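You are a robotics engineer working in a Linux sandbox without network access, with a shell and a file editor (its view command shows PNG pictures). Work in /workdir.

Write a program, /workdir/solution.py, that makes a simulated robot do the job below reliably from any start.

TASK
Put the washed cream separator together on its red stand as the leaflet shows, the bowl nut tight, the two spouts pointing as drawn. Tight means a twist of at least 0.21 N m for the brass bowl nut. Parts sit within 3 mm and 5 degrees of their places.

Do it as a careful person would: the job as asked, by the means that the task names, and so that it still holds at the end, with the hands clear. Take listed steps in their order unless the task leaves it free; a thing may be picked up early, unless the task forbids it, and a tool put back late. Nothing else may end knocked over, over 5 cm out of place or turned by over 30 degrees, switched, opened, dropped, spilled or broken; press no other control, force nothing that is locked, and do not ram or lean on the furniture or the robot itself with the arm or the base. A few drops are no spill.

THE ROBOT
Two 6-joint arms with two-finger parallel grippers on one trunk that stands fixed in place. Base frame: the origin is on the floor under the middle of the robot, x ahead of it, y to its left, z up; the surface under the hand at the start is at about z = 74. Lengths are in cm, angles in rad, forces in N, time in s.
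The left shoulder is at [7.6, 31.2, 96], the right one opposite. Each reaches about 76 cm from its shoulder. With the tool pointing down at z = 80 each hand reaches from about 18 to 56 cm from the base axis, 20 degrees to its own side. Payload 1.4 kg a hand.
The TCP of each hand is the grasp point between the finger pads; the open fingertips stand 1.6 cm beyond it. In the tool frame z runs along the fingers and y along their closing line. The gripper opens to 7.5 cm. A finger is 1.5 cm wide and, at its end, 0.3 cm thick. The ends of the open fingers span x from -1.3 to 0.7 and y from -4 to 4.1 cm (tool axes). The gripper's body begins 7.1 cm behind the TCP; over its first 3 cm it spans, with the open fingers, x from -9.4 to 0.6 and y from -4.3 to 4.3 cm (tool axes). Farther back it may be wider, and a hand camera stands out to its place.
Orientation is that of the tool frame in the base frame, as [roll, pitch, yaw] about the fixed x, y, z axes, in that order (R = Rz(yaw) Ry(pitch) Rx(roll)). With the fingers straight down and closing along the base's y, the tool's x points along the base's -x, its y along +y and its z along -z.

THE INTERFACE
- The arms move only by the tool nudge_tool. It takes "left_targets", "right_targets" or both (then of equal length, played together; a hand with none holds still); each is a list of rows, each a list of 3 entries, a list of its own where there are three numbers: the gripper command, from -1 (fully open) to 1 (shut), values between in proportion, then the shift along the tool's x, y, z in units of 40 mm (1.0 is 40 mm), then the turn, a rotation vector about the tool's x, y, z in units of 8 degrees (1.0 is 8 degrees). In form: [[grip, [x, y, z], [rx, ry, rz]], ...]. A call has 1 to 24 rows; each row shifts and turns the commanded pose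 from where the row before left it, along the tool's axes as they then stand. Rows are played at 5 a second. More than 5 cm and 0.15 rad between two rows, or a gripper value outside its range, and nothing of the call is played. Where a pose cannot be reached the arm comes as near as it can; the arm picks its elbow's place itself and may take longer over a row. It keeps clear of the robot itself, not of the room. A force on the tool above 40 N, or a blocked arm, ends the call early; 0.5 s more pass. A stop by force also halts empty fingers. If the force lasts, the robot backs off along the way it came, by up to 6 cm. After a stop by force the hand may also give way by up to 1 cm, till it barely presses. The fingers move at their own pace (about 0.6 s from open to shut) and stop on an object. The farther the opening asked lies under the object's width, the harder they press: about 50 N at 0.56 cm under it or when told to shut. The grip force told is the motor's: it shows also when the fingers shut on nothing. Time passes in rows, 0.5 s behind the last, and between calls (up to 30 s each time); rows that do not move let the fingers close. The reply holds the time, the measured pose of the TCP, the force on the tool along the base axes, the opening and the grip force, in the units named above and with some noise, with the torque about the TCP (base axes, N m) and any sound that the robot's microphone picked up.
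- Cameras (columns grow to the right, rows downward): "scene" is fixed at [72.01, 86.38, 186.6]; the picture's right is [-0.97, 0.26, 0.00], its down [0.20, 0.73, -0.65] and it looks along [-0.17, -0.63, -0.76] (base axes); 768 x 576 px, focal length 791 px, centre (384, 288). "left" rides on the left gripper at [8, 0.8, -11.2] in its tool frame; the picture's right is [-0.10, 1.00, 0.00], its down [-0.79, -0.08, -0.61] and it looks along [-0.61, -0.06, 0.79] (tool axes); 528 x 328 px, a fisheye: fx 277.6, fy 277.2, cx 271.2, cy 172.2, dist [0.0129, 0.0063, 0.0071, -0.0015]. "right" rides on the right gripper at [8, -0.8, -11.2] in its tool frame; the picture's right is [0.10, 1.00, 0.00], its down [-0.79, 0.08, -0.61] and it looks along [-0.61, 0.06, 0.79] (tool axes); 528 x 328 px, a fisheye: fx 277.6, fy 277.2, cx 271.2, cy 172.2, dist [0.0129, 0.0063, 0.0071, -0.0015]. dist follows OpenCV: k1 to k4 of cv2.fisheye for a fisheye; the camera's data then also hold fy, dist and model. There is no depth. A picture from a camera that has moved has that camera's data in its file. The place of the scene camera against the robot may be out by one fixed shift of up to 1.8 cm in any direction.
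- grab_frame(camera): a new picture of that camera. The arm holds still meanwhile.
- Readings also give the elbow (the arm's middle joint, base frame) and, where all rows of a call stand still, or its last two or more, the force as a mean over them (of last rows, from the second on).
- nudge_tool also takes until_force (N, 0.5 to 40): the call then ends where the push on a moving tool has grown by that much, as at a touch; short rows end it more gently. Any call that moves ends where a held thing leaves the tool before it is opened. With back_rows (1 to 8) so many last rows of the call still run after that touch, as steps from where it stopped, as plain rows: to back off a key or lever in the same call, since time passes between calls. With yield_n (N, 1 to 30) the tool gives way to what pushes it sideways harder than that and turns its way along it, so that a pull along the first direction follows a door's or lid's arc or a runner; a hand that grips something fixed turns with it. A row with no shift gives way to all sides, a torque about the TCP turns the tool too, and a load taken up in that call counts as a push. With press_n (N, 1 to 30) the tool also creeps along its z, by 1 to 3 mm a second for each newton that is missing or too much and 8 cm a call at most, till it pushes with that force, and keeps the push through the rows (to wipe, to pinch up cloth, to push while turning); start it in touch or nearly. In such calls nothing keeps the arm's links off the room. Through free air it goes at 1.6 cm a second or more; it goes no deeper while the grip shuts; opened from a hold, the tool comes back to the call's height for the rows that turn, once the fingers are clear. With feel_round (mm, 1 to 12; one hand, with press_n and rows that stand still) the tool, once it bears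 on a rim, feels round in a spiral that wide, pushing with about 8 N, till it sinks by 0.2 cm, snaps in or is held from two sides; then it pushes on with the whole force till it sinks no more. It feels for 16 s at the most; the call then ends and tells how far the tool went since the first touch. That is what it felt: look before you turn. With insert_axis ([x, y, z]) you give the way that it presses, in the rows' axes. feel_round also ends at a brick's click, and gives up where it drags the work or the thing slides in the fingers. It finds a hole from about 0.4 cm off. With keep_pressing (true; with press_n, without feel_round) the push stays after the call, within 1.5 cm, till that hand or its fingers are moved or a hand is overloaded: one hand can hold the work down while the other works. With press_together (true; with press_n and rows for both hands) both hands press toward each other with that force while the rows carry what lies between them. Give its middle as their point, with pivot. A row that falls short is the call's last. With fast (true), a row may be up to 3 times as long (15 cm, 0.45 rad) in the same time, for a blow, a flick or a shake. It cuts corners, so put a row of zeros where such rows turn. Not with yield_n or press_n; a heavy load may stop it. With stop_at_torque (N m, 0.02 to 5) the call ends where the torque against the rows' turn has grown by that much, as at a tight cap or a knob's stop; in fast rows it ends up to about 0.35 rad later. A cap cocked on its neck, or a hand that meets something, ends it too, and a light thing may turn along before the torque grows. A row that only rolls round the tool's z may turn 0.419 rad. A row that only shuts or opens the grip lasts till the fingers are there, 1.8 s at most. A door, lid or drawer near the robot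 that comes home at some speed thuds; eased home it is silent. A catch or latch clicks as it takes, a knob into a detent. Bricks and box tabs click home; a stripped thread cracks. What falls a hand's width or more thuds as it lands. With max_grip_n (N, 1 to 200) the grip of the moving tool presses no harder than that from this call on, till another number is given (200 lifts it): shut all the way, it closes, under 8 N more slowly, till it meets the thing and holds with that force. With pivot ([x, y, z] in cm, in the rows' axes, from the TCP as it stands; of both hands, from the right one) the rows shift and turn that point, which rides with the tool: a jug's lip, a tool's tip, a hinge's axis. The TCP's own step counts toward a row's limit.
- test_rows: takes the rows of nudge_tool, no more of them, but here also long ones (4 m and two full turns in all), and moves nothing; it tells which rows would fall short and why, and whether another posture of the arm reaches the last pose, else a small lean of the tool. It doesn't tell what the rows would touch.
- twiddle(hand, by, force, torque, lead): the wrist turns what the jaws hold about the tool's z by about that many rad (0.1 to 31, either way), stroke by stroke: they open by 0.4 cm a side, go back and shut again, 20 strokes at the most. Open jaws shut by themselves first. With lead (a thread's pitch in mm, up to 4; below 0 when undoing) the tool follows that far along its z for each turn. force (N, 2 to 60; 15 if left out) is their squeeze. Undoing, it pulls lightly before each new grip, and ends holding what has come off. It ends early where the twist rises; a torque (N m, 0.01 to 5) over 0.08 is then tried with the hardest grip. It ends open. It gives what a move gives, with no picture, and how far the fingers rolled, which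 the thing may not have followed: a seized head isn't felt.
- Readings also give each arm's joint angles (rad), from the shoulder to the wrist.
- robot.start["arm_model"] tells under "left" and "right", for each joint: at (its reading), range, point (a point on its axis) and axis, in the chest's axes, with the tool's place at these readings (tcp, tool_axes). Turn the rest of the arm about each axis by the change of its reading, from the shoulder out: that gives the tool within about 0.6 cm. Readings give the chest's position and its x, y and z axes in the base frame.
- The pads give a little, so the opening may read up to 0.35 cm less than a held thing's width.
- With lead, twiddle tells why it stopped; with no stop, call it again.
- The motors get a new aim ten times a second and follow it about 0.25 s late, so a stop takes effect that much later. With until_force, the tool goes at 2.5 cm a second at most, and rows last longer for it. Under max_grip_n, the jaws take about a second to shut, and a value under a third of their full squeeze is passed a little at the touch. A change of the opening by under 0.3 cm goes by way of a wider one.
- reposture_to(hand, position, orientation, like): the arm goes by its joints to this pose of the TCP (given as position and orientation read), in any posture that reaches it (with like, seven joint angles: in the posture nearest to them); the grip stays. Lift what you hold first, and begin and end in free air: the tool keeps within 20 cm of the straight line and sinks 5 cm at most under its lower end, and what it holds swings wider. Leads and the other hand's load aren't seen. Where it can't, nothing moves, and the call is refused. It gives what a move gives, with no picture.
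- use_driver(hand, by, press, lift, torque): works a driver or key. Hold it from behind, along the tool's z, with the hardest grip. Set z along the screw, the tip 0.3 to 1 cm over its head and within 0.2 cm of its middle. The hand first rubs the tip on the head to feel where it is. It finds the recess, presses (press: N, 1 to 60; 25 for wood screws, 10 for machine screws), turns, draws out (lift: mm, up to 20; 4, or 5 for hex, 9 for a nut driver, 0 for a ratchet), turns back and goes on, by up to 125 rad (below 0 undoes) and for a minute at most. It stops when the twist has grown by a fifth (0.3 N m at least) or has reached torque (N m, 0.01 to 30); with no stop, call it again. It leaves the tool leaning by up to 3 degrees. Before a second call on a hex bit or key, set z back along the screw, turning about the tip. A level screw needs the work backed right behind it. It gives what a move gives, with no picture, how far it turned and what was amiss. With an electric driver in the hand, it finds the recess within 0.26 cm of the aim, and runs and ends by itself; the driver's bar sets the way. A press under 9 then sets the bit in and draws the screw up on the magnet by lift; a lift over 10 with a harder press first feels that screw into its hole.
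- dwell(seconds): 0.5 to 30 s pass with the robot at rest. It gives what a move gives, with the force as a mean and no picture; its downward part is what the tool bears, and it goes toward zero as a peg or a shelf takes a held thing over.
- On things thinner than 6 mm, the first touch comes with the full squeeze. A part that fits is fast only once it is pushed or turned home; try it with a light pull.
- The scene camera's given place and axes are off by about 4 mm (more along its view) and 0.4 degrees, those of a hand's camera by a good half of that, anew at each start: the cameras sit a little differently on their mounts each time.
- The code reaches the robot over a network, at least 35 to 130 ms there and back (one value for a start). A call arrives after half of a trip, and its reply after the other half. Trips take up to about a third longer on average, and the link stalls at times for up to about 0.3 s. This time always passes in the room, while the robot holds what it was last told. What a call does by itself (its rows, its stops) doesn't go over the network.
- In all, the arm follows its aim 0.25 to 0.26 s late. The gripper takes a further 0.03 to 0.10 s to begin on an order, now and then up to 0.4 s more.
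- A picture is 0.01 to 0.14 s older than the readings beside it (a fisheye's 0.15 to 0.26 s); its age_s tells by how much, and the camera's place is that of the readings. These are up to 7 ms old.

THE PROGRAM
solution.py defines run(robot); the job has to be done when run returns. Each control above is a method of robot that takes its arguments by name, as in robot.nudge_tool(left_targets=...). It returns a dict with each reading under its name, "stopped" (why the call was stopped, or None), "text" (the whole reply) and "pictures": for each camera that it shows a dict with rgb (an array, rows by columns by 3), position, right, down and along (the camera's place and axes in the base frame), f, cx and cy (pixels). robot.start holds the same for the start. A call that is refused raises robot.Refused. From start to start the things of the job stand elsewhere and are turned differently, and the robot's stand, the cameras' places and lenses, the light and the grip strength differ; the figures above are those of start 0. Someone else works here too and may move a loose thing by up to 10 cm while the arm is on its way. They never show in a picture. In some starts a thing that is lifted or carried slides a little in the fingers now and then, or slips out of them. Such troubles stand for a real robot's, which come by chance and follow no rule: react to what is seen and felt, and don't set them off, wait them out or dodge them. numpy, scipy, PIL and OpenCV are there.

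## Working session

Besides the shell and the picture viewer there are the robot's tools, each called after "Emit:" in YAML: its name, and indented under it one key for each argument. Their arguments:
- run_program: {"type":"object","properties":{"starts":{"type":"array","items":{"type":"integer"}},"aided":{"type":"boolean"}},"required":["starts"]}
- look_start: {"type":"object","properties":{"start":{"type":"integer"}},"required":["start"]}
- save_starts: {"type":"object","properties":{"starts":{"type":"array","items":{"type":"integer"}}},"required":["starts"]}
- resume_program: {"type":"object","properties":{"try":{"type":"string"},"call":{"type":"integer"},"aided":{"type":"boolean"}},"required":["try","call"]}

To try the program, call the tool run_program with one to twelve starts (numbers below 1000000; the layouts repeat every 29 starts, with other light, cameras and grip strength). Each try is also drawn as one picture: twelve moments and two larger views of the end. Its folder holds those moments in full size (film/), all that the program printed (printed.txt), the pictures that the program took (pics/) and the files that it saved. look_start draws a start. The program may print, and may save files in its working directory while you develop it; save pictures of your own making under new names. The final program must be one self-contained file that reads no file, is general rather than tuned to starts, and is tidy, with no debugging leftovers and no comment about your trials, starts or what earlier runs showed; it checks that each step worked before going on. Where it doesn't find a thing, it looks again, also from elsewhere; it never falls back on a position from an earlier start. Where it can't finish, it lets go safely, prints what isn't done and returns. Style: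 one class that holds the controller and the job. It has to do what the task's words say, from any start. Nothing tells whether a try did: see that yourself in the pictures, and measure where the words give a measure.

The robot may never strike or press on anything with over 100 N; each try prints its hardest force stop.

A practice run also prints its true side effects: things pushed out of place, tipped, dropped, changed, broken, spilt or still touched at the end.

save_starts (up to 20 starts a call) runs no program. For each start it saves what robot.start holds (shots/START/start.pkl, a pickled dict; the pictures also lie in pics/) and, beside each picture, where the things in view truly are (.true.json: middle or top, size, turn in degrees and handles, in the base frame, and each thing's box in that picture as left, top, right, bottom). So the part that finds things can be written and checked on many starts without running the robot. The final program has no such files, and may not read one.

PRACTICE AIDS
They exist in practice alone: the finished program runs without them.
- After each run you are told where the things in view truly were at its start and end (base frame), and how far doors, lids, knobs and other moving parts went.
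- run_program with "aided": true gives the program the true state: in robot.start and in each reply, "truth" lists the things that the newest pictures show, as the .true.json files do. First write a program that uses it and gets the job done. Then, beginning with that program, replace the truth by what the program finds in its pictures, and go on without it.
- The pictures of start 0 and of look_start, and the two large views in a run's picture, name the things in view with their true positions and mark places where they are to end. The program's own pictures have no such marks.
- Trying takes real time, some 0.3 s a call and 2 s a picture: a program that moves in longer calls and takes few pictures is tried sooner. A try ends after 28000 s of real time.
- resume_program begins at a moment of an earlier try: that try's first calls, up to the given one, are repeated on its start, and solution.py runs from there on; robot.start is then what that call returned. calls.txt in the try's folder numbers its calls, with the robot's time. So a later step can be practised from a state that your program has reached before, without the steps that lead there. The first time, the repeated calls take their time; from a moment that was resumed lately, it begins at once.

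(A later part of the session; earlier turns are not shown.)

```bash
cd /workdir; cat src/a_geom.py src/b_vision.py
```

```text
"""Puts the cream separator together on its red stand.

Every part is a turned shape of known profile. Its outline is fitted to the edges in the
pictures, and one Kalman filter holds the places of the parts together with the errors of
the arms and cameras. Lengths are in cm, angles in rad; poses are 4 x 4 matrices.
"""
from collections import Counter
from copy import copy
from functools import partial
from itertools import product
from types import SimpleNamespace as Record

import cv2
import numpy as np
from scipy.spatial import ConvexHull
from scipy.spatial.distance import cdist
from scipy.spatial.transform import Rotation

UP = np.array([0.0, 0.0, 1.0])
DEG = np.pi / 180
TABLE = 74.0
HANDS = ("left", "right")
SIDE = {"left": 1, "right": -1}
OTHER = {"left": "right", "right": "left"}
SPOT_GRID = (60, 140)
SPOTS = np.mgrid[20:80, -80:60, TABLE:TABLE + 1].reshape(3, -1).T


# ---------------------------------------------------------------- poses

def vector(*parts):
    """Puts numbers, or arrays of the first one's shape, side by side along a new last axis."""
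    out = np.empty(np.shape(parts[0]) + (len(parts),))
    for k, part in enumerate(parts):
        out[..., k] = part
    return out


def dot(a, b):
    return np.einsum("...i,...i", a, b)


def cross(a, b):
    x, y, z, u, v, w = a[..., 0], a[..., 1], a[..., 2], b[..., 0], b[..., 1], b[..., 2]
    return vector(y * w - z * v, z * u - x * w, x * v - y * u)


def norm(v):
    return np.sqrt(dot(v, v))


def unit(v):
    return v / (norm(v)[..., None] + 1e-12)


def wrap(angle):
    return (angle + np.pi) % (2 * np.pi) - np.pi


def heading(angle):
    """The level unit vector at this azimuth."""
    return vector(np.cos(angle), np.sin(angle), 0)


def azimuth(v):
    return np.arctan2(v[..., 1], v[..., 0])


def spin(turn):
    return Rotation.from_rotvec(turn).as_matrix()


def pose(place=(0, 0, 0), axes=np.eye(3)):
    place = np.asarray(place, float)
    out = np.zeros(np.broadcast(place[..., 0], axes[..., 0, 0]).shape + (4, 4))
    out[..., :3, :3], out[..., :3, 3], out[..., 3, 3] = axes, place, 1
    return out


def inverse(frame):
    return np.linalg.inv(frame)


def transform(frame, points):
    return np.atleast_2d(points) @ np.swapaxes(frame[..., :3, :3], -1, -2) + frame[..., None, :3, 3]


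def stepped(frame, step):
    """The pose shifted by step[:3] and turned about its own origin by step[3:]."""
    return pose(frame[..., :3, 3] + step[..., :3], spin(step[..., 3:]) @ frame[..., :3, :3])


def step_between(start, end):
    turn = Rotation.from_matrix(end[..., :3, :3] @ np.swapaxes(start[..., :3, :3], -1, -2))
    return np.concatenate([end[..., :3, 3] - start[..., :3, 3], turn.as_rotvec()], -1)


def raised(frame, height):
    return pose(height * UP) @ frame


def lean(frame):
    """The angle between a part's axis and the vertical."""
    return np.arccos(np.clip(frame[2, 2], -1, 1))


def level_gap(a, b):
    return norm((a - b)[..., :2])


def gap_to_spheres(points, centres, radii):
    """How far each point is from the nearest of these spheres, up to 9 cm."""
    low, high = centres.min(0) - np.max(radii), centres.max(0) + np.max(radii)
    gaps = np.full(points.shape[:-1], 9.0)
    near = norm(points - np.clip(points, low, high)) < 9
    gaps[near] = (cdist(points[near], centres) - radii).min(1, initial=9)
    return gaps


def line(start, end):
    """Closely spaced poses along the straight way between two poses."""
    return stepped(start, np.linspace(0, 1, 25)[:, None] * step_between(start, end))


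def leg_length(leg):
    """The length of a way, with a turn of one radian counting as 12 cm."""
    steps = step_between(leg[:-1], leg[1:])
    return norm(steps * [1, 1, 1, 12, 12, 12]).sum()


def bearing_of(tool):
    return azimuth(tool[..., :3, 1]) - np.pi / 2


def tool_axes(bearing, tilt):
    """Fingers that close level and lean from straight down by tilt towards bearing."""
    bearing, tilt = np.broadcast_arrays(np.asarray(bearing, float), np.asarray(tilt, float))
    along = np.sin(tilt)[..., None] * heading(bearing) - np.cos(tilt)[..., None] * UP
    across = heading(bearing + np.pi / 2)
    return vector(cross(across, along), across, along)


# ---------------------------------------------------------------- the arms

SHOULDER, UPPER_ARM, FOREARM, WRIST, HAND, TCP_OFFSET = 2.0, 26.4, 25.23, 7.38, 16.64, 4.42
JOINT_LOW = np.array([-2.55, -1.53, 0.0, -1.295, -1.53, -2.059])
JOINT_HIGH = np.array([2.55, 2.05, 2.81, 1.776, 1.53, 2.059])
JOINT_LEVERS = np.array([45, 40, 30, 22, 18, 10])
# How the joints go together to draw the hand in, and the bend that keeps the elbow from snapping through.
BEND, LEAST_BEND = np.array([0, -0.5, 1, -0.5, 0, 0]), 0.28


def arm_base(hand):
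    return np.array([6.0, 30.0 * SIDE[hand], 96.0])


def joints_for(hand, tool):
    """Swing, shoulder, elbow, wrist pitch, wrist yaw and roll for a pose, and the spare reach."""
    x, z = tool[..., :3, 0], tool[..., :3, 2]
    knuckle = tool[..., :3, 3] - TCP_OFFSET * x - HAND * z - arm_base(hand)
    swing = azimuth(knuckle)
    out, across = heading(swing), heading(swing + np.pi / 2)
    pitch = wrap(np.arctan2(dot(z, out), z[..., 2]) - 2) + 2
    reach = np.hypot(knuckle[..., 0], knuckle[..., 1]) - SHOULDER - WRIST * np.sin(pitch)
    rise = knuckle[..., 2] - WRIST * np.cos(pitch)
    span = np.hypot(reach, rise)
    elbow = np.arccos(np.clip((span ** 2 - UPPER_ARM ** 2 - FOREARM ** 2) / (2 * UPPER_ARM * FOREARM), -1, 1))
    shoulder = np.arctan2(reach, rise) - np.arctan2(FOREARM * np.sin(elbow), UPPER_ARM + FOREARM * np.cos(elbow))
    unrolled = np.cos(pitch)[..., None] * out - np.sin(pitch)[..., None] * UP
    roll = np.arctan2(dot(x, cross(z, unrolled)), dot(x, unrolled))
    yaw = np.arcsin(np.clip(dot(z, across), -1, 1))
    return vector(swing, shoulder, elbow, pitch - shoulder - elbow, yaw, roll), UPPER_ARM + FOREARM - span


def arm_chain(hand, joints):
    """The tool's pose, and the places of shoulder, elbow, wrist and knuckle."""
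    out, across = heading(joints[..., 0]), heading(joints[..., 0] + np.pi / 2)
    places, slope = [arm_base(hand) + SHOULDER * out], 0
    for k, length in enumerate((UPPER_ARM, FOREARM, WRIST)):
        slope = slope + joints[..., k + 1, None]
        link = np.sin(slope) * out + np.cos(slope) * UP
        places.append(places[-1] + length * link)
    yaw, roll = joints[..., 4:5], joints[..., 5:6]
    z = np.cos(yaw) * link + np.sin(yaw) * across
    unrolled = cross(across, link)
    x = np.cos(roll) * unrolled + np.sin(roll) * cross(z, unrolled)
    return pose(places[-1] + HAND * z + TCP_OFFSET * x, vector(x, cross(z, x), z)), places


def joint_errors(hand, joints, errors):
    """How far the joints stand from their readings.

    errors holds six fixed offsets, six rates of sag under the arm's weight, and a shift of the
    tool. The joints' share of that shift grows as the elbow straightens.
    """
    tool, (shoulder, elbow, wrist, knuckle) = arm_chain(hand, joints)
    masses = [(1.2, (shoulder + elbow) / 2), (0.9, (elbow + wrist) / 2), (0.4, knuckle),
              (0.7, knuckle + 7 * tool[..., :3, 2])]
    across = heading(joints[..., 0] + np.pi / 2)
    axes = [across, across, across, cross(across, unit(knuckle - wrist))]
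    loads = np.zeros(joints.shape)
    for k, (hinge, axis) in enumerate(zip((shoulder, elbow, wrist, knuckle), axes)):
        lever = sum(mass * (centre - hinge) for mass, centre in masses[k:])
        loads[..., k + 1] = dot(cross(lever, -0.0981 * UP), axis)
    share = wrap(joints_for(hand, pose(1e-3 * errors[..., 12:15]) @ tool)[0] - joints) / 1e-3
    share -= share[..., 2:3] / (1 + (joints[..., 2:3] / 0.09) ** 2) * BEND
    return errors[..., :6] + errors[..., 6:12] * loads + share


# The finger's cross-sections as (z, x of its back, thickness), and the hand behind it as spheres.
FINGER_SECTIONS = ((1.45, -.5, .3), (.7, -1.2, .4), (-.2, -2, .55), (-1.2, -3, .8), (-2.3, -4, 1.1),
                   (-3.3, -5.1, 1.5), (-4.4, -6.7, 2), (-6, -9.6, 2.7))
PALM_SPHERES = ([(x, y, -7.5, 1.6) for x in (-8, -5.6, -3.2, -.8) for y in (-3, 0, 3)]
                + [(-4.4, 0, z, 3.2) for z in (-10.5, -13.5, -16.6)] + [(-8, 0, -9.6, 1.9)]
                + [(x, 0, -11.6, 1.1) for x in (0, 2, 4, 6)])
HAND_CAMERA, ARM_RADIUS = np.array([8, 0, -11.6]), 4.5
PLATFORM = np.array([(-8, -43.5, 60), (17.8, 43.5, 87.5)])


def arm_spheres(hand, tool, opening):
    """Centres and radii of spheres that fill fingers, hand, camera, wrist and arm, and which are fingers."""
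    fingers = [(x, side * (opening + thick) / 2, z, thick / 2) for z, back, thick in FINGER_SECTIONS for side in (-1, 1)
               for x in np.linspace(0.55 - thick / 2, back + thick / 2, round((0.55 - back) / max(thick, 0.8)) + 1)]
    spheres = np.array(fingers + PALM_SPHERES + [(*HAND_CAMERA + [0, 0.8 * SIDE[hand], 0], 1.7)])
    joints = joints_for(hand, tool)[0]
    shoulder, elbow, wrist, knuckle = arm_chain(hand, joints)[1]
    motor = knuckle - 6.3 * cross(heading(joints[..., 0] + np.pi / 2), unit(knuckle - wrist))
    links = ([motor] + [wrist + share * (elbow - wrist) for share in np.linspace(0, 1, 6)]
             + [elbow + share * (shoulder - elbow) for share in np.linspace(0.2, 0.8, 4)])
    centres = np.concatenate([transform(tool, spheres[:, :3]), np.stack(links, -2)], -2)
    radii = np.r_[spheres[:, 3], [ARM_RADIUS] * len(links)]
    return centres, radii, np.arange(len(radii)) < len(fingers)


def sweep(hand, start, end):
    """Closely spaced poses along the way between two poses that follows the arm's swing."""
    base, ends = arm_base(hand), np.array([start, end])
    swings = azimuth(ends[:, :3, 3] - base)
    bearings = swings + wrap(bearing_of(ends) - swings)
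    shares = np.linspace(0, 1, 25)
    places = transform(pose(axes=spin(-swings[:, None] * UP)), (ends[:, :3, 3] - base)[:, None])[:, 0]
    path = line(*pose(places, spin(-bearings[:, None] * UP) @ ends[:, :3, :3]))
    swung, turned = (spin(np.interp(shares, (0, 1), angles)[:, None] * UP) for angles in (swings, bearings))
    return pose(base + (swung @ path[:, :3, 3:])[..., 0], turned @ path[:, :3, :3])


def closeness(gap, least, ample):
    """0 for an ample gap, 1 for the least one that will do, and more below that."""
    return np.maximum((ample - gap) / (ample - least), 0)


def crowding(centres, radii, other_arm):
    """How close each set of spheres comes to the other arm."""
    places, sizes, _ = other_arm
    return closeness(gap_to_spheres(centres, places, sizes) - radii, 0.5, 4).max(-1, initial=0)


def penalty(risk):
    return risk ** 2 + 20 * np.maximum(risk - 1, 0)

# ---------------------------------------------------------------- shapes

def turned(*profile):
    """A solid of revolution; its (radius, height) profile runs out along the foot, up and in again."""
    profile = np.array(profile, float)
    sides = np.roll(profile, -1, 0) - profile
    bends = np.abs(wrap(azimuth(sides) - azimuth(np.roll(sides, 1, 0))))
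    rims = np.flatnonzero((bends > 35 * DEG) & (profile[:, 0] > 0.25))
    filled = np.zeros((int(20 * profile[:, 1].max()) + 320, int(20 * profile[:, 0].max()) + 160), np.uint8)
    cv2.fillPoly(filled, [np.int32(np.round(20 * profile + [0, 160]))], 1)
    gaps = (cv2.distanceTransform(1 - filled, cv2.DIST_L2, 0) - cv2.distanceTransform(filled, cv2.DIST_L2, 0)) / 20
    radius, height = profile.max(0)
    return Record(profile=profile, sides=sides, rims=rims, gaps=gaps, radius=radius, height=height,
                  slender=height > 4 * radius)


def gap_to(shape, radii, heights):
    """How far points at these radii and heights are from a solid, up to 8 cm."""
    rows, columns = shape.gaps.shape
    return shape.gaps[np.clip(20 * heights + 160.5, 0, rows - 1).astype(int),
                      np.minimum(20 * radii + 0.5, columns - 1).astype(int)]


SHAPES = {
    "stand": turned((0, 0), (6.9, 0), (6.9, .68), (6.46, .6), (5.78, 6.2), (5.74, 6.55), (5.56, 6.82), (5.26, 6.95),
                    (4.5, 6.97), (4.51, 7.5), (3.99, 7.53), (4, 6.98), (1.4, 6.97), (1.4, 7.76), (.33, 7.76),
                    (.33, 8.5), (.24, 8.72), (0, 8.8)),
    "base": turned((0, 0), (3.5, 0), (3.5, .83), (2.8, .82), (2.8, 1.19), (.6, 1.2), (.6, 8.26), (.41, 8.81),
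                   (.31, 8.81), (.31, 7), (0, 7)),
    "ring": turned((2.9, .02), (3.25, .02), (3.25, .46), (2.9, .46)),
    "holder": turned((0, 0), (2.7, 0), (1.44, 1.8), (.89, 1.8), (.88, 4.3), (.8, 4.6), (.63, 4.6), (.63, 1), (0, 1)),
    "silver disc": turned((0, 0), (2.7, 0), (1.46, 1.83), (.92, 1.83), (.92, .2), (0, .2)),
    "brass disc": turned((0, 0), (2.7, 0), (1.44, 1.8), (1.24, 1.8), (1.24, 2.8), (.94, 2.8), (.94, .2), (0, .2)),
    "hood": turned((0, 0), (3.2, 0), (3.2, 2.94), (1.69, 5.18), (1.69, 6), (.6, 6), (.6, 4), (0, 4)),
    "nut": turned((.62, 0), (1.39, 0), (1.39, 1.3), (.62, 1.3)),
    "white spout": turned((4.7, 0), (5, 0), (5, 4.55), (5.8, 4.55), (5.8, 6.6), (5.5, 6.6), (5.5, 4.8), (4.2, 4.8),
                          (4.2, 5.45), (3.9, 5.5), (3.9, 4.5), (4.7, 4.5)),
    "yellow spout": turned((2.6, 0), (5.2, 0), (5.2, .62), (5.8, .62), (5.79, 4), (5.46, 4), (5.48, .9), (2.9, .92),
                           (2.9, 1.5), (2.6, 1.5)),
    "chamber": turned((0, 0), (5.2, 0), (5.2, .62), (5.8, .62), (5.8, 3.58), (5.46, 3.58), (5.46, 1.02), (3.1, 1.02),
                      (3.1, 1.68), (2.78, 1.58), (2.76, 1.02), (0, 1.02)),
    "float": turned((0, 0), (2.38, 0), (2.57, .17), (2.6, 1.79), (2.42, 2), (0, 2)),
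    "tank": turned((0, 0), (5.2, 0), (5.2, .6), (5.7, .6), (7.35, 2.58), (7.52, 3), (8.54, 8.36), (8.25, 8.47),
                   (7.24, 3.07), (7.07, 2.69), (5.44, 1.05), (1.1, 1.05), (1.1, 2.85), (.72, 2.85), (.6, 2.6),
                   (.6, .9), (0, .9)),
    "plug": turned((0, 0), (.535, 0), (.535, 7.4), (1.085, 7.7), (1.085, 9.3), (.89, 9.5), (0, 9.5)),
}

# What some parts lie on when they are laid out: a peg of the drying board, its socket, or two rails.
PEG = turned((0, 0), (4.6, 0), (4.6, 1.3), (1.1, 1.3), (1.1, 4.3), (.7, 4.3), (.7, 5.2), (0, 5.2))
RESTS = {"silver disc": PEG, "brass disc": PEG,
         "plug": turned((0, 0), (4.6, 0), (4.6, 1.3), (1.05, 1.3), (1.05, 4.1), (0, 4.1)),
         "ring": turned((0, 0), (4.5, 0), (4.5, 1.1), (0, 1.1))}

# A spout's pipe: points along its axis, and its radius.
PIPES = {"white spout": (np.linspace((6.4, 0, 5.55), (11.2, 0, 4.95), 12), 0.78),
         "yellow spout": (np.linspace((6.4, 0, 2.15), (11.2, 0, 1.5), 12), 0.7)}

# The ranges of redness, blueness and lightness against the table.
COLOURS = {
    "grey": ((.09, .19), (.07, .24), (-.8, 2)), "brass": ((.22, .52), (-1.6, -.35), (-1.2, 2)),
    "blue": ((-.8, -.12), (.35, 1), (-1.2, 1)), "orange": ((.6, 1.3), (-1, -.2), (-.8, 1)),
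    "red": ((.45, 1.6), (0, .45), (-1.8, .3)), "black": ((0, .3), (-.02, .4), (-3, -.55)),
    "white": ((.08, .2), (0, .24), (-.15, 2)), "table": ((-.02, .02), (-.03, .03), (-.6, .4)),
}
LOOKS = {kind: Record(colour=colour, foot=foot) for kind, colour, foot in (
< truncated lines 327-367 >
...vex(PALM_FACES, points, eye)
    for mirror in np.array([(1, 1, 1), (1, -1, 1)]):
        pad = np.array([0, width / 2, 0])
        hidden |= behind_convex(FINGER_FACES, points * mirror - pad, eye * mirror - pad)
    return hidden


def divide(lengths, spacing, least):
    """Cuts lines of these lengths into pieces: for the middle of each piece, its line and its share of that line."""
    counts = np.maximum(least, (lengths / spacing).astype(int))
    lines = np.repeat(np.arange(len(counts)), counts)
    return lines, (np.arange(len(lines)) + 0.5 - (np.cumsum(counts) - counts)[lines]) / counts[lines]


def turned_outline(shape, eye, spacing):
    """Points along the rims and silhouette that the eye sees, with their directions, in the solid's frame."""
    rims, turns = divide(2 * np.pi * shape.profile[shape.rims, 0], spacing, 8)
    steep = np.flatnonzero((shape.sides[:, 1] >= 0.25) & (shape.profile[:, 0] > 0))
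    (radii, heights), (widenings, rises) = shape.profile[steep].T, shape.sides[steep].T
    cosines = (radii + widenings / rises * (eye[2] - heights)) / (np.hypot(eye[0], eye[1]) + 1e-6)
    sides, shares = divide(np.repeat(np.hypot(widenings, rises), 2), spacing, np.repeat(np.abs(cosines) < 1, 2))
    grazing = np.abs(cosines[sides // 2]) < 1
    sides, shares, signs = sides[grazing] // 2, shares[grazing, None], 2 * (sides[grazing] % 2) - 1
    outs = heading(azimuth(eye) + np.r_[2 * np.pi * turns, signs * np.arccos(cosines[sides])])
    slopes = shape.sides[steep[sides]]
    profile = np.vstack([shape.profile[shape.rims[rims]], shape.profile[steep[sides]] + shares * slopes])
    points = profile[:, :1] * outs + profile[:, 1:] * UP
    directions = unit(np.vstack([cross(UP, outs[:len(rims)]), slopes[:, :1] * outs[len(rims):] + slopes[:, 1:] * UP]))
    seen = ~behind_turned(shape, points + 0.02 * outs * (directions[:, 2:] != 0), eye)
    return points[seen], directions[seen]


def mark_outline(kind, eyes):
    """The mark that shows which way a thing faces: the stand's label or a spout's pipe, both along its x.

    For each eye, gives its outline with directions, points on it and points beside it, in the thing's frame.
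    """
    if kind == "stand":
        def on_side(angles, heights):
            return (6.55 - 0.121 * heights)[:, None] * heading(angles * DEG) + heights[:, None] * UP
        ends, heights = np.repeat([-1.0, 1.0], 12), np.tile(np.linspace(3.3, 5, 12), 2)
        mark = [on_side(34.4 * ends, heights), np.tile(UP, (24, 1)), on_side(ends * np.tile([32, 30, 15], 8), heights),
                on_side(ends * np.tile([37, 39, 43], 8), heights)]
        return np.broadcast_to(np.array(mark)[:, None], (4, len(eyes), 24, 3))
    axis, radius = PIPES[kind]
    axis, along = np.vstack([axis, axis]), unit(axis[-1] - axis[0])
    aside = radius * unit(cross(along, eyes[:, None] - axis)) * np.repeat([-1, 1], 12)[:, None]
    return np.array([axis + aside, along + 0 * aside, axis + 0.5 * aside, axis + 1.6 * aside])


def finger_outline(width):
    points, directions = [], []
    for line in FINGER_LINES:
        for start, end in zip(line, line[1:]):
            count = int(norm(end - start) / 0.15)
            shares = (np.arange(count)[:, None] + 0.5) / count
            for mirror in np.array([(1, 1, 1), (1, -1, 1)]):
                points.append((start + shares * (end - start) + [0, width / 2, 0]) * mirror)
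                directions.append(np.tile(unit(end - start) * mirror, (count, 1)))
    return np.vstack(points), np.vstack(directions)


# ---------------------------------------------------------------- pictures

def picture_pose(picture):
    axes = np.array([picture["right"], picture["down"], picture["along"]]).T
    return pose(picture["position"], Rotation.from_matrix(axes).as_matrix())


def make_view(picture):
    """A picture with its lens, its tones evened out, and its edge strength in eight directions."""
    tones = np.sqrt(picture["rgb"].astype(np.float32) + 4)
    tones *= 10 / np.median(tones)
    soft = cv2.GaussianBlur(tones, (0, 0), 1.0)
    dx, dy = cv2.Sobel(soft, cv2.CV_32F, 1, 0) / 8, cv2.Sobel(soft, cv2.CV_32F, 0, 1) / 8
    xx, xy, yy = dot(dx, dx), dot(dx, dy), dot(dy, dy)
    slopes = np.array([np.sqrt(np.abs(c * c * xx + 2 * c * s * xy + s * s * yy))
                       for c, s, _ in heading(np.arange(8) * np.pi / 8).tolist()])
    edges = np.uint8(255.5 - 51 / (np.maximum(slopes - np.roll(slopes, 4, 0), 0) + 0.2))
    return Record(rgb=picture["rgb"], tones=cv2.GaussianBlur(tones, (0, 0), 0.6), edges=edges,
                  size=np.array(tones.shape[1::-1]), focal=np.array([picture["f"], picture.get("fy", picture["f"])]),
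                  centre=np.array([picture["cx"], picture["cy"]]) - 0.5, fisheye=picture.get("dist"),
                  given=picture_pose(picture), pose=picture_pose(picture), colours={}, fits={}, found={})


def seen(view, thing):
    """True if the view showed the thing, False if it was missing there, None if it was out of sight."""
    return view.found.get(thing.slot.start)


def project(view, points):
    x, y, z = view.pose[:3, :3].T @ (points - view.pose[:3, 3]).reshape(-1, 3).T
    if view.fisheye is None:
        scale = 1 / np.maximum(z, 1e-3)
    else:
        off_axis = np.sqrt(x * x + y * y) + 1e-9
        angle = np.minimum(np.arctan2(off_axis, z), 1.5)
        scale = angle * np.polyval([*view.fisheye[::-1], 1], angle ** 2) / off_axis
    pixels = vector(x * scale * view.focal[0] + view.centre[0], y * scale * view.focal[1] + view.centre[1])
    return pixels.reshape(*points.shape[:-1], 2)


def in_picture(view, pixels, border=4):
    return ((pixels > border) & (pixels < view.size - 1 - border)).all(-1)


def sample(image, pixels):
    """The image between its pixels; pixels is a table of (column, row)."""
    return cv2.remap(image, pixels.astype(np.float32), None, cv2.INTER_LINEAR, borderMode=cv2.BORDER_REPLICATE)


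def edge_strength(view, pixels, normals):
    direction = np.round(azimuth(normals) * 8 / np.pi).astype(int) % 8
    column, row = (np.clip(pixels[..., k] + 0.5, 0, view.size[k] - 1).astype(int) for k in (0, 1))
    return view.edges.take((direction * view.size[1] + row) * view.size[0] + column) / 255


def outline_in(view, points, directions):
    """Where an outline falls in the picture, its normals there, and how its pixels follow a shift."""
    pixels, *shifted = project(view, points + 0.01 * np.eye(4, 3, -1)[:, None])
    flow = (vector(*shifted) - pixels[..., None]) / 0.01
    along = unit(np.einsum("nij,nj->ni", flow, directions))
    return pixels, along[:, ::-1] * [-1, 1], flow


def nearest_edges(view, pixels, normals, width):
    """How far along each normal the likeliest edge lies, and how clear it is (0 to 1)."""
    offsets = np.arange(-width - 1, width + 1.01, 0.5)
    line = pixels[:, None] + normals[:, None] * offsets[:, None]
    along = (normals[:, ::-1] * [-1, 1])[:, None]
    tones = sum(sample(view.tones, line + k * along) for k in (-1, 0, 1)) / 3
    slope = norm(tones[:, 2:] - tones[:, :-2])
    left, middle, right, offsets = slope[:, :-2], slope[:, 1:-1], slope[:, 2:], offsets[2:-2]
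    merit = ((middle >= right) & (middle > left)) * middle / (middle + 0.4) * np.exp(-1.4 * (offsets / width) ** 2)
    best = np.arange(len(pixels)), merit.argmax(1)
    left, middle, right, found = left[best], middle[best], right[best], merit[best] > 0
    distance = offsets[best[1]] + 0.25 * (left - right) / np.minimum(left - 2 * middle + right, -1e-6)
    return distance * found, found * middle ** 2 / (middle ** 2 + 0.09)


def body_flow(view, points, directions, origin):
    """An outline's pixels and normals, and how they follow a shift of the body and a turn about its origin."""
    pixels, normals, flow = outline_in(view, points, directions)
    flow = np.concatenate([flow, cross((points - origin)[:, None], flow)], -1)
    return pixels, normals, flow, np.einsum("ni,nij->nj", normals, flow)


def best_step(view, points, directions, origin, spread):
    """The step within the given covariance that lays an outline best onto the picture's edges."""
    thin = slice(None, None, max(1, len(points) // 100))
    pixels, normals, flow, slopes = body_flow(view, points[thin], directions[thin], origin)
    root = np.linalg.cholesky(spread)
    gains, axes = np.linalg.eigh(root.T @ slopes.T @ slopes @ root / len(slopes))
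    counts = np.minimum(2.5 * np.sqrt(np.maximum(gains[2:], 0)), (2, 5, 14, 20)).astype(int)
    grid = np.stack(np.meshgrid(*[np.arange(-n, n + 1) * 3 / (n + 0.5) for n in counts]), -1).reshape(-1, 4)
    grid = grid[(grid ** 2).sum(1) < 10]
    steps = grid @ (root @ axes[:, 2:]).T
    moved = pixels + (steps @ flow.reshape(-1, 6).T).reshape(len(steps), -1, 2)
    return steps[np.argmax(60 * edge_strength(view, moved, normals).mean(1) - 0.5 * (grid ** 2).sum(1))]


def fit_outline(view, trace, start, spread):
    """Fits a body's pose to the picture, from a guess and its covariance; None if too little shows.

    trace(pose) gives the body's visible outline. The score is the share of it that lies on edges.
    """
    points, directions = trace(start)
    if len(points) < 16:
        return None
    stiffness = np.linalg.inv(spread)
    step = best_step(view, points, directions, start[:3, 3], spread)
    for widths in ((4, 4, 3), (2.5, 2, 1.5)):
        traced = stepped(start, step)
        points, directions = trace(traced)
        if len(points) < 16:
            return None
        for width in widths:
            found = stepped(start, step)
            since = found @ inverse(traced)
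            pixels, normals, _, slopes = body_flow(view, transform(since, points), directions @ since[:3, :3].T,
                                                   found[:3, 3])
            distance, clarity = nearest_edges(view, pixels, normals, width)
            weights = clarity / (1 + (distance / (0.3 * width)) ** 2) / (0.15 + len(points) / 400)
            covariance = np.linalg.inv(stiffness + slopes.T @ (slopes * weights[:, None]))
            step = step + covariance @ (slopes.T @ (weights * distance) - stiffness @ step)
    score = np.mean(edge_strength(view, pixels, normals) * np.exp(-0.5 * (distance / 0.8) ** 2) * (clarity > 0))
    return Record(pose=stepped(start, step), step=step, covariance=covariance, score=score, points=len(points),
                  surprise=step @ stiffness @ step)


def tints(view):
    """Redness, blueness and lightness of each pixel against those of the green table."""
    logs = np.log(cv2.GaussianBlur(view.rgb.astype(np.float32), (0, 0), 0.8) + 6)
    values = np.stack([logs[..., 0] - logs[..., 1], logs[..., 2] - logs[..., 1], logs[..., 1]], -1)
    pixels = project(view, np.mgrid[25:70, -45:45, TABLE:TABLE + 1].reshape(3, -1).T)
    table = sample(values, pixels[None])[0][in_picture(view, pixels)]
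    green = table[(table[:, 0] < -0.02) & (table[:, 1] < -0.05)]
    if len(green) < 50:
        return values - np.float32([-0.14, -0.22, np.median(values[..., 2])])
    alike = norm((green[:, None] - green[::10]) * [1, 1, 0.15]) < 0.05
    return values - np.median(green[alike[:, alike.sum(0).argmax()]], 0)


def colour_map(view, colour):
    """How well each pixel fits the colour, from 0 to 1."""
    if not view.colours:
        view.tints = tints(view)
    if colour not in view.colours:
        low, high = np.float32(COLOURS[colour]).T
        beyond = np.maximum(np.maximum(low - view.tints, view.tints - high), 0) / np.float32([0.05, 0.05, 0.2])
        view.colours[colour] = np.uint8(255 * np.exp(-0.5 * dot(beyond, beyond)) + 0.5)
    return np.float32(view.colours[colour]) / 255


def surface_points(shape, count):
    """Points spread evenly over a solid."""
    areas = np.r_[0, np.cumsum(norm(shape.sides) * (shape.profile + shape.sides / 2)[:, 0])]
    marks = np.interp((np.arange(count) + 0.5) / count, areas / areas[-1], np.arange(len(areas)))
    radius, height = (shape.profile[marks.astype(int)] + (marks % 1)[:, None] * shape.sides[marks.astype(int)]).T
    return radius[:, None] * heading(2.4 * np.arange(count)) + height[:, None] * UP


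def outer_points(kind):
    """Points over a part, its rims and its pipe."""
    shape = SHAPES[kind]
    rims = [radius * heading(np.arange(12) * np.pi / 6) + height * UP
            for radius, height in shape.profile[[1, shape.profile[:, 0].argmax()]]]
    return np.vstack([surface_points(shape, 30), *rims, *PIPES.get(kind, ())[:1]])


def colour_share(view, colours, places, points):
    return np.concatenate([sample(colours, project(view, part[:, None] + points)).mean(1)
                           for part in np.array_split(places, len(places) // 9999 + 1)])


def likeness(view, colours, shape, places):
    """How much the picture looks like this solid standing at each of these neighbouring places."""
    eye = view.pose[:3, 3] - places.mean(0)
    inside, right, turns = 0.95 * surface_points(shape, 40), unit(cross(UP, eye)), np.arange(6)[:, None, None]
    beside = (inside + 0.7 * (np.cos(turns) * right + np.sin(turns) * cross(unit(eye), right))).reshape(-1, 3)
    beside = np.vstack([beside[~behind_turned(shape, 2 * beside - eye, eye)], (shape.radius + 1) * right])
    beside = beside[::max(1, len(beside) // 24)]
    points, directions = turned_outline(shape, eye, max(0.2, shape.radius / 5))
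    normals = outline_in(view, points + places.mean(0), directions)[1]
    pixels = project(view, places[:, None] + points)
    edges = (edge_strength(view, pixels, normals) * in_picture(view, pixels)).mean(1)
    return edges + 0.4 * (colour_share(view, colours, places, inside) - colour_share(view, colours, places, beside))


def likely_places(view, kind, foot, is_free):
    """The free places within reach where the picture looks like a thing of this kind, the likeliest first."""
    shape, colours = SHAPES[kind], colour_map(view, LOOKS[kind].colour)
    grid = np.mgrid[10:92:0.9, -100:85:0.9, :1].reshape(3, -1).T + (TABLE + foot) * UP
    grid = grid[(np.hypot(grid[:, 0] - 6, np.abs(grid[:, 1]) - 30) < 86) & is_free(grid)
                & in_picture(view, project(view, grid + shape.height / 2 * UP))
                & (norm(grid - view.pose[:3, 3]) < view.focal[0] / 3.9)]
    if not len(grid):
        return []
    inside = colour_share(view, colours, grid, 0.8 * surface_points(shape, 16))
    around = colour_share(view, colours, grid, (shape.radius + 1.5) * heading(np.arange(12) * np.pi / 6))
    grid = grid[(inside > 0.3) & (around < inside + 0.1) & (around < 0.8)]
    blocks, fine = (grid[:, :2] // 4.5) @ [100, 1], np.mgrid[-0.3:0.4:0.3, -0.3:0.4:0.3, :1].reshape(3, -1).T
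    found = []
    for block in np.unique(blocks):
        places = (grid[blocks == block, None] + fine).reshape(-1, 3)
        merits = likeness(view, colours, shape, places)
        found.append(Record(merit=merits.max(), place=places[merits.argmax()]))
    return sorted(found, key=lambda find: -find.merit)
```

```bash
cd /workdir; cat src/f_motion.py src/g_job.py | head -330
```

```text
    # ------------------------------------------------------------ moving

    def play(self, hand, rows, **guards):
        """Plays rows; True if all of them ran."""
        arm = self.arms[hand]
        for first in range(0, len(rows), 24):
            try:
                self.readings = self.robot.nudge_tool(**{hand + "_targets": rows[first:first + 24]}, **guards)
            except self.robot.Refused as refusal:
                raise Unfinished(f"a move was refused ({refusal})") from refusal
            short = any(words in self.readings["text"] for words in ("out of reach", "would meet"))
            if self.readings["stopped"] or short:
                arm.aim, arm.lead = self.reading(hand), np.zeros(6)
                if arm.held and "left the tool" in self.readings["text"]:
                    arm.emptied = True
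                    raise Mishap(f"the {arm.held.kind} has slipped out of the fingers")
                return False
        return True

    def move(self, hand, *legs, pace=3.0, rest=1, lead="none", **guards):
        """Takes the tool along these legs at pace cm a row; a single pose is reached in a straight line.

        The soft arm trails its command. lead says how far the command is to stay ahead of it:
        "none", "same" as in the last move, or "now" for as far as it is at present.
        """
        arm = self.arms[hand]
        start, rows = self.tool(hand, arm.aim), []
        if lead != "same":
            arm.lead = step_between(self.tool(hand), start) * (lead == "now")
        for leg in legs:
            path = line(start, stepped(leg, arm.lead)) if leg.ndim == 2 else stepped(leg, arm.lead)
            steps = step_between(path[:-1], path[1:])
            offsets = joints_for(hand, path)[0] - self.joints(hand, path)[0]
            # The arm's error follows a change of posture slowly, so such a change gets more rows.
            effort = np.max([np.abs(np.diff(offsets, axis=0)).max(1) / 0.016,
                             norm(steps[:, :3]) / pace,
                             norm(steps[:, 3:]) / 0.12 + 1e-4], 0)
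            effort = np.r_[0, np.cumsum(effort)]
            marks = np.interp(np.linspace(0, effort[-1], int(effort[-1] + 2))[1:], effort, np.arange(len(path)))
            index = np.minimum(marks.astype(int), len(steps) - 1)
            poses = stepped(path[index], (marks - index)[:, None] * steps[index])
            joints = self.joints(hand, poses)[0]
            for aim in arm_chain(hand, joints + np.maximum(LEAST_BEND - joints[:, 2:3], 0) * BEND)[0]:
                row = step_between(np.eye(4), inverse(arm.aim) @ aim)
                parts = int(max(norm(row[:3]) / 4.8, norm(row[3:]) / 0.145)) + 1
                for aim in stepped(arm.aim, np.linspace(0, 1, parts + 1)[1:, None] * step_between(arm.aim, aim)):
                    row = step_between(np.eye(4), inverse(arm.aim) @ aim)
                    rows.append([arm.grip, (row[:3] / 4).tolist(), (row[3:] / (8 * DEG)).tolist()])
                    arm.aim = aim
            start = path[-1]
        return self.play(hand, rows + [[arm.grip, [0, 0, 0], [0, 0, 0]]] * rest, **guards)

    def miss(self, hand, goal):
        return step_between(self.tool(hand), goal)

    def settle(self, hand, goal, tolerance=0.07, rounds=4):
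        """Corrects the tool's pose until it is this close to the goal, unless that makes it worse."""
        before = np.full(6, 9.0)
        for _ in range(rounds):
            miss = self.miss(hand, goal) * [1, 1, 0.5, 4, 4, 2]
            if not tolerance < norm(miss) < 1.5 * norm(before) + 0.3:
                return
            stuck = level_gap(miss, before) < 0.3 * norm(before[:2]) and norm(miss[:2]) < 0.3
            self.move(hand, pose(stuck * miss[:3] * [1, 1, 0]) @ goal, pace=0.5, lead="now")
            before = miss

    def push(self, hand, shift, **guards):
        """Shifts the command by a little, wherever the tool is."""
        arm = self.arms[hand]
        row = [arm.grip, (shift @ arm.aim[:3, :3] / 12).tolist(), [0, 0, 0]]
        arm.aim = pose(shift) @ arm.aim
        self.play(hand, [row] * 3, **guards)

    def travel(self, hand, goal, rest=2):
        """Takes the tool round all known obstacles to the goal."""
        for _ in range(3):
            route = self.route(hand, self.tool(hand, self.arms[hand].aim), goal)
            if not route.clear:
                raise Mishap(f"there is no clear way for the {hand} arm")
            if self.move(hand, *route.legs, pace=1.8 if route.risk > 0.7 else 3.0, rest=rest):
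                return
            if self.readings["stopped"]:
                break
        raise Mishap(f"the {hand} arm stopped on its way")

    def open_to(self, hand, width):
        self.arms[hand].grip = float(np.clip(1 - width / 3.75, -1, 1))
        self.play(hand, [[self.arms[hand].grip, [0, 0, 0], [0, 0, 0]]])

    def shut(self, hand, force):
        self.arms[hand].grip = 1.0
        self.play(hand, [[1.0, [0, 0, 0], [0, 0, 0]]] * 2, max_grip_n=force)

    def around(self, hand, swing, reach, height, tilt):
        """A tool pose in the arm's own plane; swing counts outward from straight ahead."""
        place = arm_base(hand) * [1, 1, 0] + reach * heading(swing * SIDE[hand]) + height * UP
        return pose(place, tool_axes(swing * SIDE[hand], tilt))

    def park(self, hand):
        goal = self.around(hand, 65 * DEG, 26, 100, 8 * DEG)
        if norm(self.miss(hand, goal)[:3]) > 4:
            self.arms[hand].grip = -1.0
            self.travel(hand, goal)

    # ------------------------------------------------------------ picking up

    def hover(self, hand, thing, tool, opening):
        """Brings the tool to this pose counted from a part's place, and sees that the part is still there."""
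        self.park(OTHER[hand])
        self.arms[hand].grip = 1 - opening / 3.75
        yaw = thing.yaw
        for _ in range(3):
            self.travel(hand, pose(self.place(thing)) @ tool, rest=3)
            view = self.look(hand)
            sighted = seen(view, thing)
            if not (thing.fitted or sighted or (sighted is None and seen(self.look("scene"), thing))):
                self.find_again(view, thing)
                raise Mishap(f"the {thing.kind} is not where it was")
            if abs(wrap(thing.yaw - yaw)) > 8 * DEG:
                raise Mishap(f"the {thing.kind} points another way than it seemed")
            if norm(self.miss(hand, pose(self.place(thing)) @ tool)[:3]) < 1.2:
                return

    def drag(self, plan):
        """Draws a part that is too far off for a grip nearer over the table."""
        hand, thing = plan.hand, plan.thing
        self.hover(hand, thing, raised(plan.tool, 2.5), 0)
        over = pose(self.place(thing)) @ plan.tool
        self.settle(hand, raised(over, 1), tolerance=0.2)
        self.move(hand, raised(over, -1.2), pace=0.4, lead="now", until_force=18)
        self.move(hand, pose(plan.pull) @ raised(over, -1.2), pace=0.4, lead="same")
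        self.move(hand, pose(plan.pull) @ raised(over, 3), pace=0.8, rest=3)
        self.set_place(thing, self.place(thing) + 0.8 * plan.pull, (1.2, 1.2, 0.03))
        view = self.look(hand)
        if not seen(view, thing):
            self.find_again(view, thing)

    def pick(self, plan, lift):
        """Takes a part as planned and lifts it by so much."""
        hand, thing, way, arm = plan.hand, plan.thing, plan.way, self.arms[plan.hand]
        clear = thing.shape.height - way.floor

        def grasp(height=0.0):
            return pose(self.place(thing) + height * UP, spin(plan.bearing * UP)) @ plan.approach

        self.hover(hand, thing, pose(-self.place(thing)) @ grasp(clear + 2), way.opening)
        self.move(hand, grasp(clear + 0.4), pace=0.8, lead="now")
        self.settle(hand, grasp(clear + 0.4), tolerance=0.15)
        arrived = self.move(hand, grasp(), pace=0.6, lead="now", until_force=16)
        if arrived:
            self.settle(hand, grasp(), tolerance=0.12, rounds=2)
            self.shut(hand, way.force)
        if not arrived or not -0.45 < self.width(hand) - way.width < 0.28:
            self.open_to(hand, way.opening)
            self.move(hand, grasp(clear + 2), pace=1)
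            self.doubt(thing, 0.6, 0.1)
            raise Mishap(f"the fingers missed the {thing.kind}")
        self.take_up(plan)
        self.move(hand, raised(self.tool(hand), lift), pace=0.8, rest=3, lead="now")
        self.check_hold(hand)
        if not way.wall and self.thing_pose(thing)[2, 3] < (self.tool(hand) @ arm.grasp)[2, 3] - 1:
            raise Mishap(f"the {thing.kind} has slid down in the fingers")

    def take_up(self, plan):
        """Notes that the hand now holds the thing, about as planned."""
        arm, thing = self.arms[plan.hand], plan.thing
        arm.held, arm.way, arm.emptied = thing, plan.way, False
        arm.grasp = inverse(plan.grip) @ pose(axes=spin((thing.yaw - plan.bearing) * UP))
        self.fade(plan.hand, SLIDE, 0, SLIDE_SPREAD)
        if thing.fitted:
            self.jostle(0.15)
        else:
            thing.home = self.place(thing).copy()
        self.assume(thing, None)
        thing.yaw_doubt += (8 + 5 * plan.short) * DEG
        for rider in self.things:
            if rider.fitted and rider.fitted.onto == thing.kind:
                rider.seated = None

    def holds(self, hand):
        """Measures how the part lies in the fingers, large ones also from afar; False if it is gone."""
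        arm = self.arms[hand]
        if arm.emptied or self.width(hand) < arm.way.width - 1:
            return False
        sightings = [seen(self.look(hand), arm.held)]
        if arm.held.kind in LARGE_PARTS or not sightings[0]:
            sightings.append(seen(self.look("scene"), arm.held))
        arm.hold_seen = any(sightings)
        return arm.hold_seen or not arm.way.wall

    def check_hold(self, hand):
        if not self.holds(hand):
            raise Mishap(f"the {self.arms[hand].held.kind} has slipped out of the fingers")

    # ------------------------------------------------------------ putting down

    def lower(self, hand, target, aside):
        """Lowers the held part onto its target, passing each narrow place with care; True if it got there."""
        arm = self.arms[hand]
        yaw, floor = self.best_yaw(hand, target)[0], target.seat + target.drop

        def goal(height):
            place = np.r_[self.centre(target)[:2] + aside, TABLE + height]
            return pose(place, spin(yaw * UP)) @ inverse(self.hold(hand))

        for _ in range(3):
            self.travel(hand, goal(target.gates[0] + 2), rest=3)
            self.check_hold(hand)
            if norm(self.miss(hand, goal(target.gates[0] + 2)) * [1, 1, 0.7, 6, 6, 6]) < 1.3:
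                break
        if target.carrier and not arm.hold_seen:
            raise Mishap(f"it cannot be seen how the {target.kind} lies in the fingers")
        for gate in target.gates:
            self.move(hand, goal(gate + 0.5), pace=0.5, rest=3, lead="now", until_force=18)
            if gate == target.gates[0] or target.kind in LARGE_PARTS:
                self.check_hold(hand)
            self.settle(hand, goal(gate + 0.35))
        for width in (0.28, 0.45):
            free = (self.move(hand, goal(floor + 0.3), pace=0.4, rest=2, lead="now", until_force=18)
                    and self.miss(hand, goal(floor + 0.3))[2] > -0.3)
            self.move(hand, goal(floor - 0.1), pace=0.3, rest=3, lead="now" if free else "same", until_force=18)
            if target.snug:
                return self.work_in(hand, target, goal(floor - 0.1))
            # Rubbing a stacked part drags the ones under it, so fresh attempts come first.
            if self.miss(hand, goal(floor))[2] < -0.25 and (any(aside) or target.kind not in STACKED_PARTS):
                self.rub(hand, goal(floor - 0.1), width)
            felt = self.thing_pose(arm.held)[2, 3]
            self.jostle(0.08)
            self.check_hold(hand)
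            frame = self.thing_pose(arm.held)
            height = max(frame[2, 3], felt - 0.15) - TABLE
            if height < floor + 0.3 and lean(frame) < 8 * DEG:
                return True
            if height > target.gates[-1] - 0.1:
                break
            self.move(hand, goal(height), pace=0.3)
        return False

    def rub(self, hand, tool, width):
        """Takes the tool round this pose in a spiral that widens and narrows again."""
        turns = np.linspace(0, 6 * np.pi, 37)
        spiral = pose(width * np.sin(turns / 6)[:, None] * heading(turns))
        self.move(hand, spiral @ tool, pace=0.12, rest=3, lead="same", until_force=18)

    def work_in(self, hand, target, tool):
        """Rubs a snug part round, each time more toward the side that is caught; True if it is down."""
        for _ in range(4):
            self.rub(hand, tool, 0.28)
            self.check_hold(hand)
            frame = self.thing_pose(self.arms[hand].held)
            if lean(frame) > 1.8 * DEG:
                tool = pose(-0.3 * unit(frame[:3, 2] * [1, 1, 0])) @ tool
            elif frame[2, 3] > TABLE + target.seat + 0.25:
                tool = pose((self.centre(target) - frame[:3, 3]) * [1, 1, 0]) @ tool
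            else:
                break
        return frame[2, 3] < TABLE + target.gates[-1] + 0.3

    def true_up(self, hand, target):
        """Uses the play of a part that is down in its seat to centre it, and to point its pipe.

        A slender part is centred where it is held, so that it is left upright.
        """
        arm = self.arms[hand]
        guide = self.named("stand")[0] if target.kind in STACKED_PARTS else target.carrier
        for _ in range(3):
            frame = self.thing_pose(arm.held)
            middle = transform(frame, arm.held.shape.slender * arm.way.floor * UP)[0]
            turn = 0.0 if target.yaw is None else wrap(target.yaw - azimuth(frame[:3, 0]))
            step = np.r_[(self.place(guide) - middle)[:2], 0, 0, 0, turn * (abs(turn) < 10 * DEG)]
            if norm(step[:3]) < 0.09 and abs(step[5]) < DEG:
                return
            self.settle(hand, stepped(frame, step) @ inverse(self.hold(hand)), tolerance=0.06)
            self.jostle(0.08)
            self.check_hold(hand)

    def let_go(self, hand, target):
        """Opens the fingers, and takes the part to stand at its target."""
        arm = self.arms[hand]
        thing = arm.held
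        thing.yaw, thing.yaw_doubt = azimuth(self.thing_pose(thing)[:3, 0]), thing.yaw_doubt + 2 * DEG
        self.open_to(hand, arm.way.opening)
        arm.held = None
        self.assume(thing, target)

    def misfit(self, thing, hand):
        """How far from its seat a fitted part is seen, with 1 as the most that will do; None if it is not seen."""
        target, stand = self.target(thing.fitted), self.named("stand")[0]
        if thing.shape.slender:  # its foot is out of sight in a socket
            self.set_place(thing, [*self.centre(target)[:2], TABLE + target.seat], (0.05, 0.05, 0.3), target.carrier)
        else:
            self.set_place(thing, self.place(thing), (0.15, 0.15, 0.3), stand)
        thing.wobble = 4 * DEG
        views = [self.look(hand, [thing])]
        if thing.kind in LARGE_PARTS or not seen(views[0], thing):
            views.append(self.look("scene", [thing]))
        views = [view for view in views if seen(view, thing) and view.fits[thing.slot.start].score > 0.4 * target.snug]
        thing.wobble = 0.0
        if not views:
            return None
        leans = [lean(view.fits[thing.slot.start].pose) for view in views]
        leaning = norm(np.array(leans)) / 1.2 if thing.shape.slender else min(leans)
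        for view in views:
            self.examine(view, [thing] if leaning < 3 * DEG and thing.kind in STACKED_PARTS else [])
        rise = (self.place(thing)[2] - self.place(stand)[2] - target.seat) / target.rise
        if thing.kind in INNER_PARTS:  # their outlines run into each other, so only their height tells
            return rise
        return max(rise, leaning / (3 * DEG), level_gap(self.place(thing), self.centre(target)) / 0.45)

    def inspect(self, thing, hand):
        """Notes whether a fitted part sits right; one without play is then known to be just there."""
        misfit = self.misfit(thing, hand)
        if misfit is not None:
            seated = bool(misfit < 1 + 0.2 * thing.tries)
        else:
            seated = True if thing.guided and thing.kind in INNER_PARTS else None
        if seated and thing.kind not in STACKED_PARTS:
            self.assume(thing, self.target(thing.fitted))
        thing.seated = seated

    def lies_about(self, thing, place):
        """Searches the table round a place for a part that is not seen; True if it is found there."""
        self.forget(thing)
        self.look_near(np.r_[place[:2], TABLE])
        return not self.missing(thing.kind)

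    def confirm(self, thing):
        """Whether a fitted part sits right. One not yet seen is looked at from afar, and searched for if it is gone."""
        for standoff in (12, 20):
```

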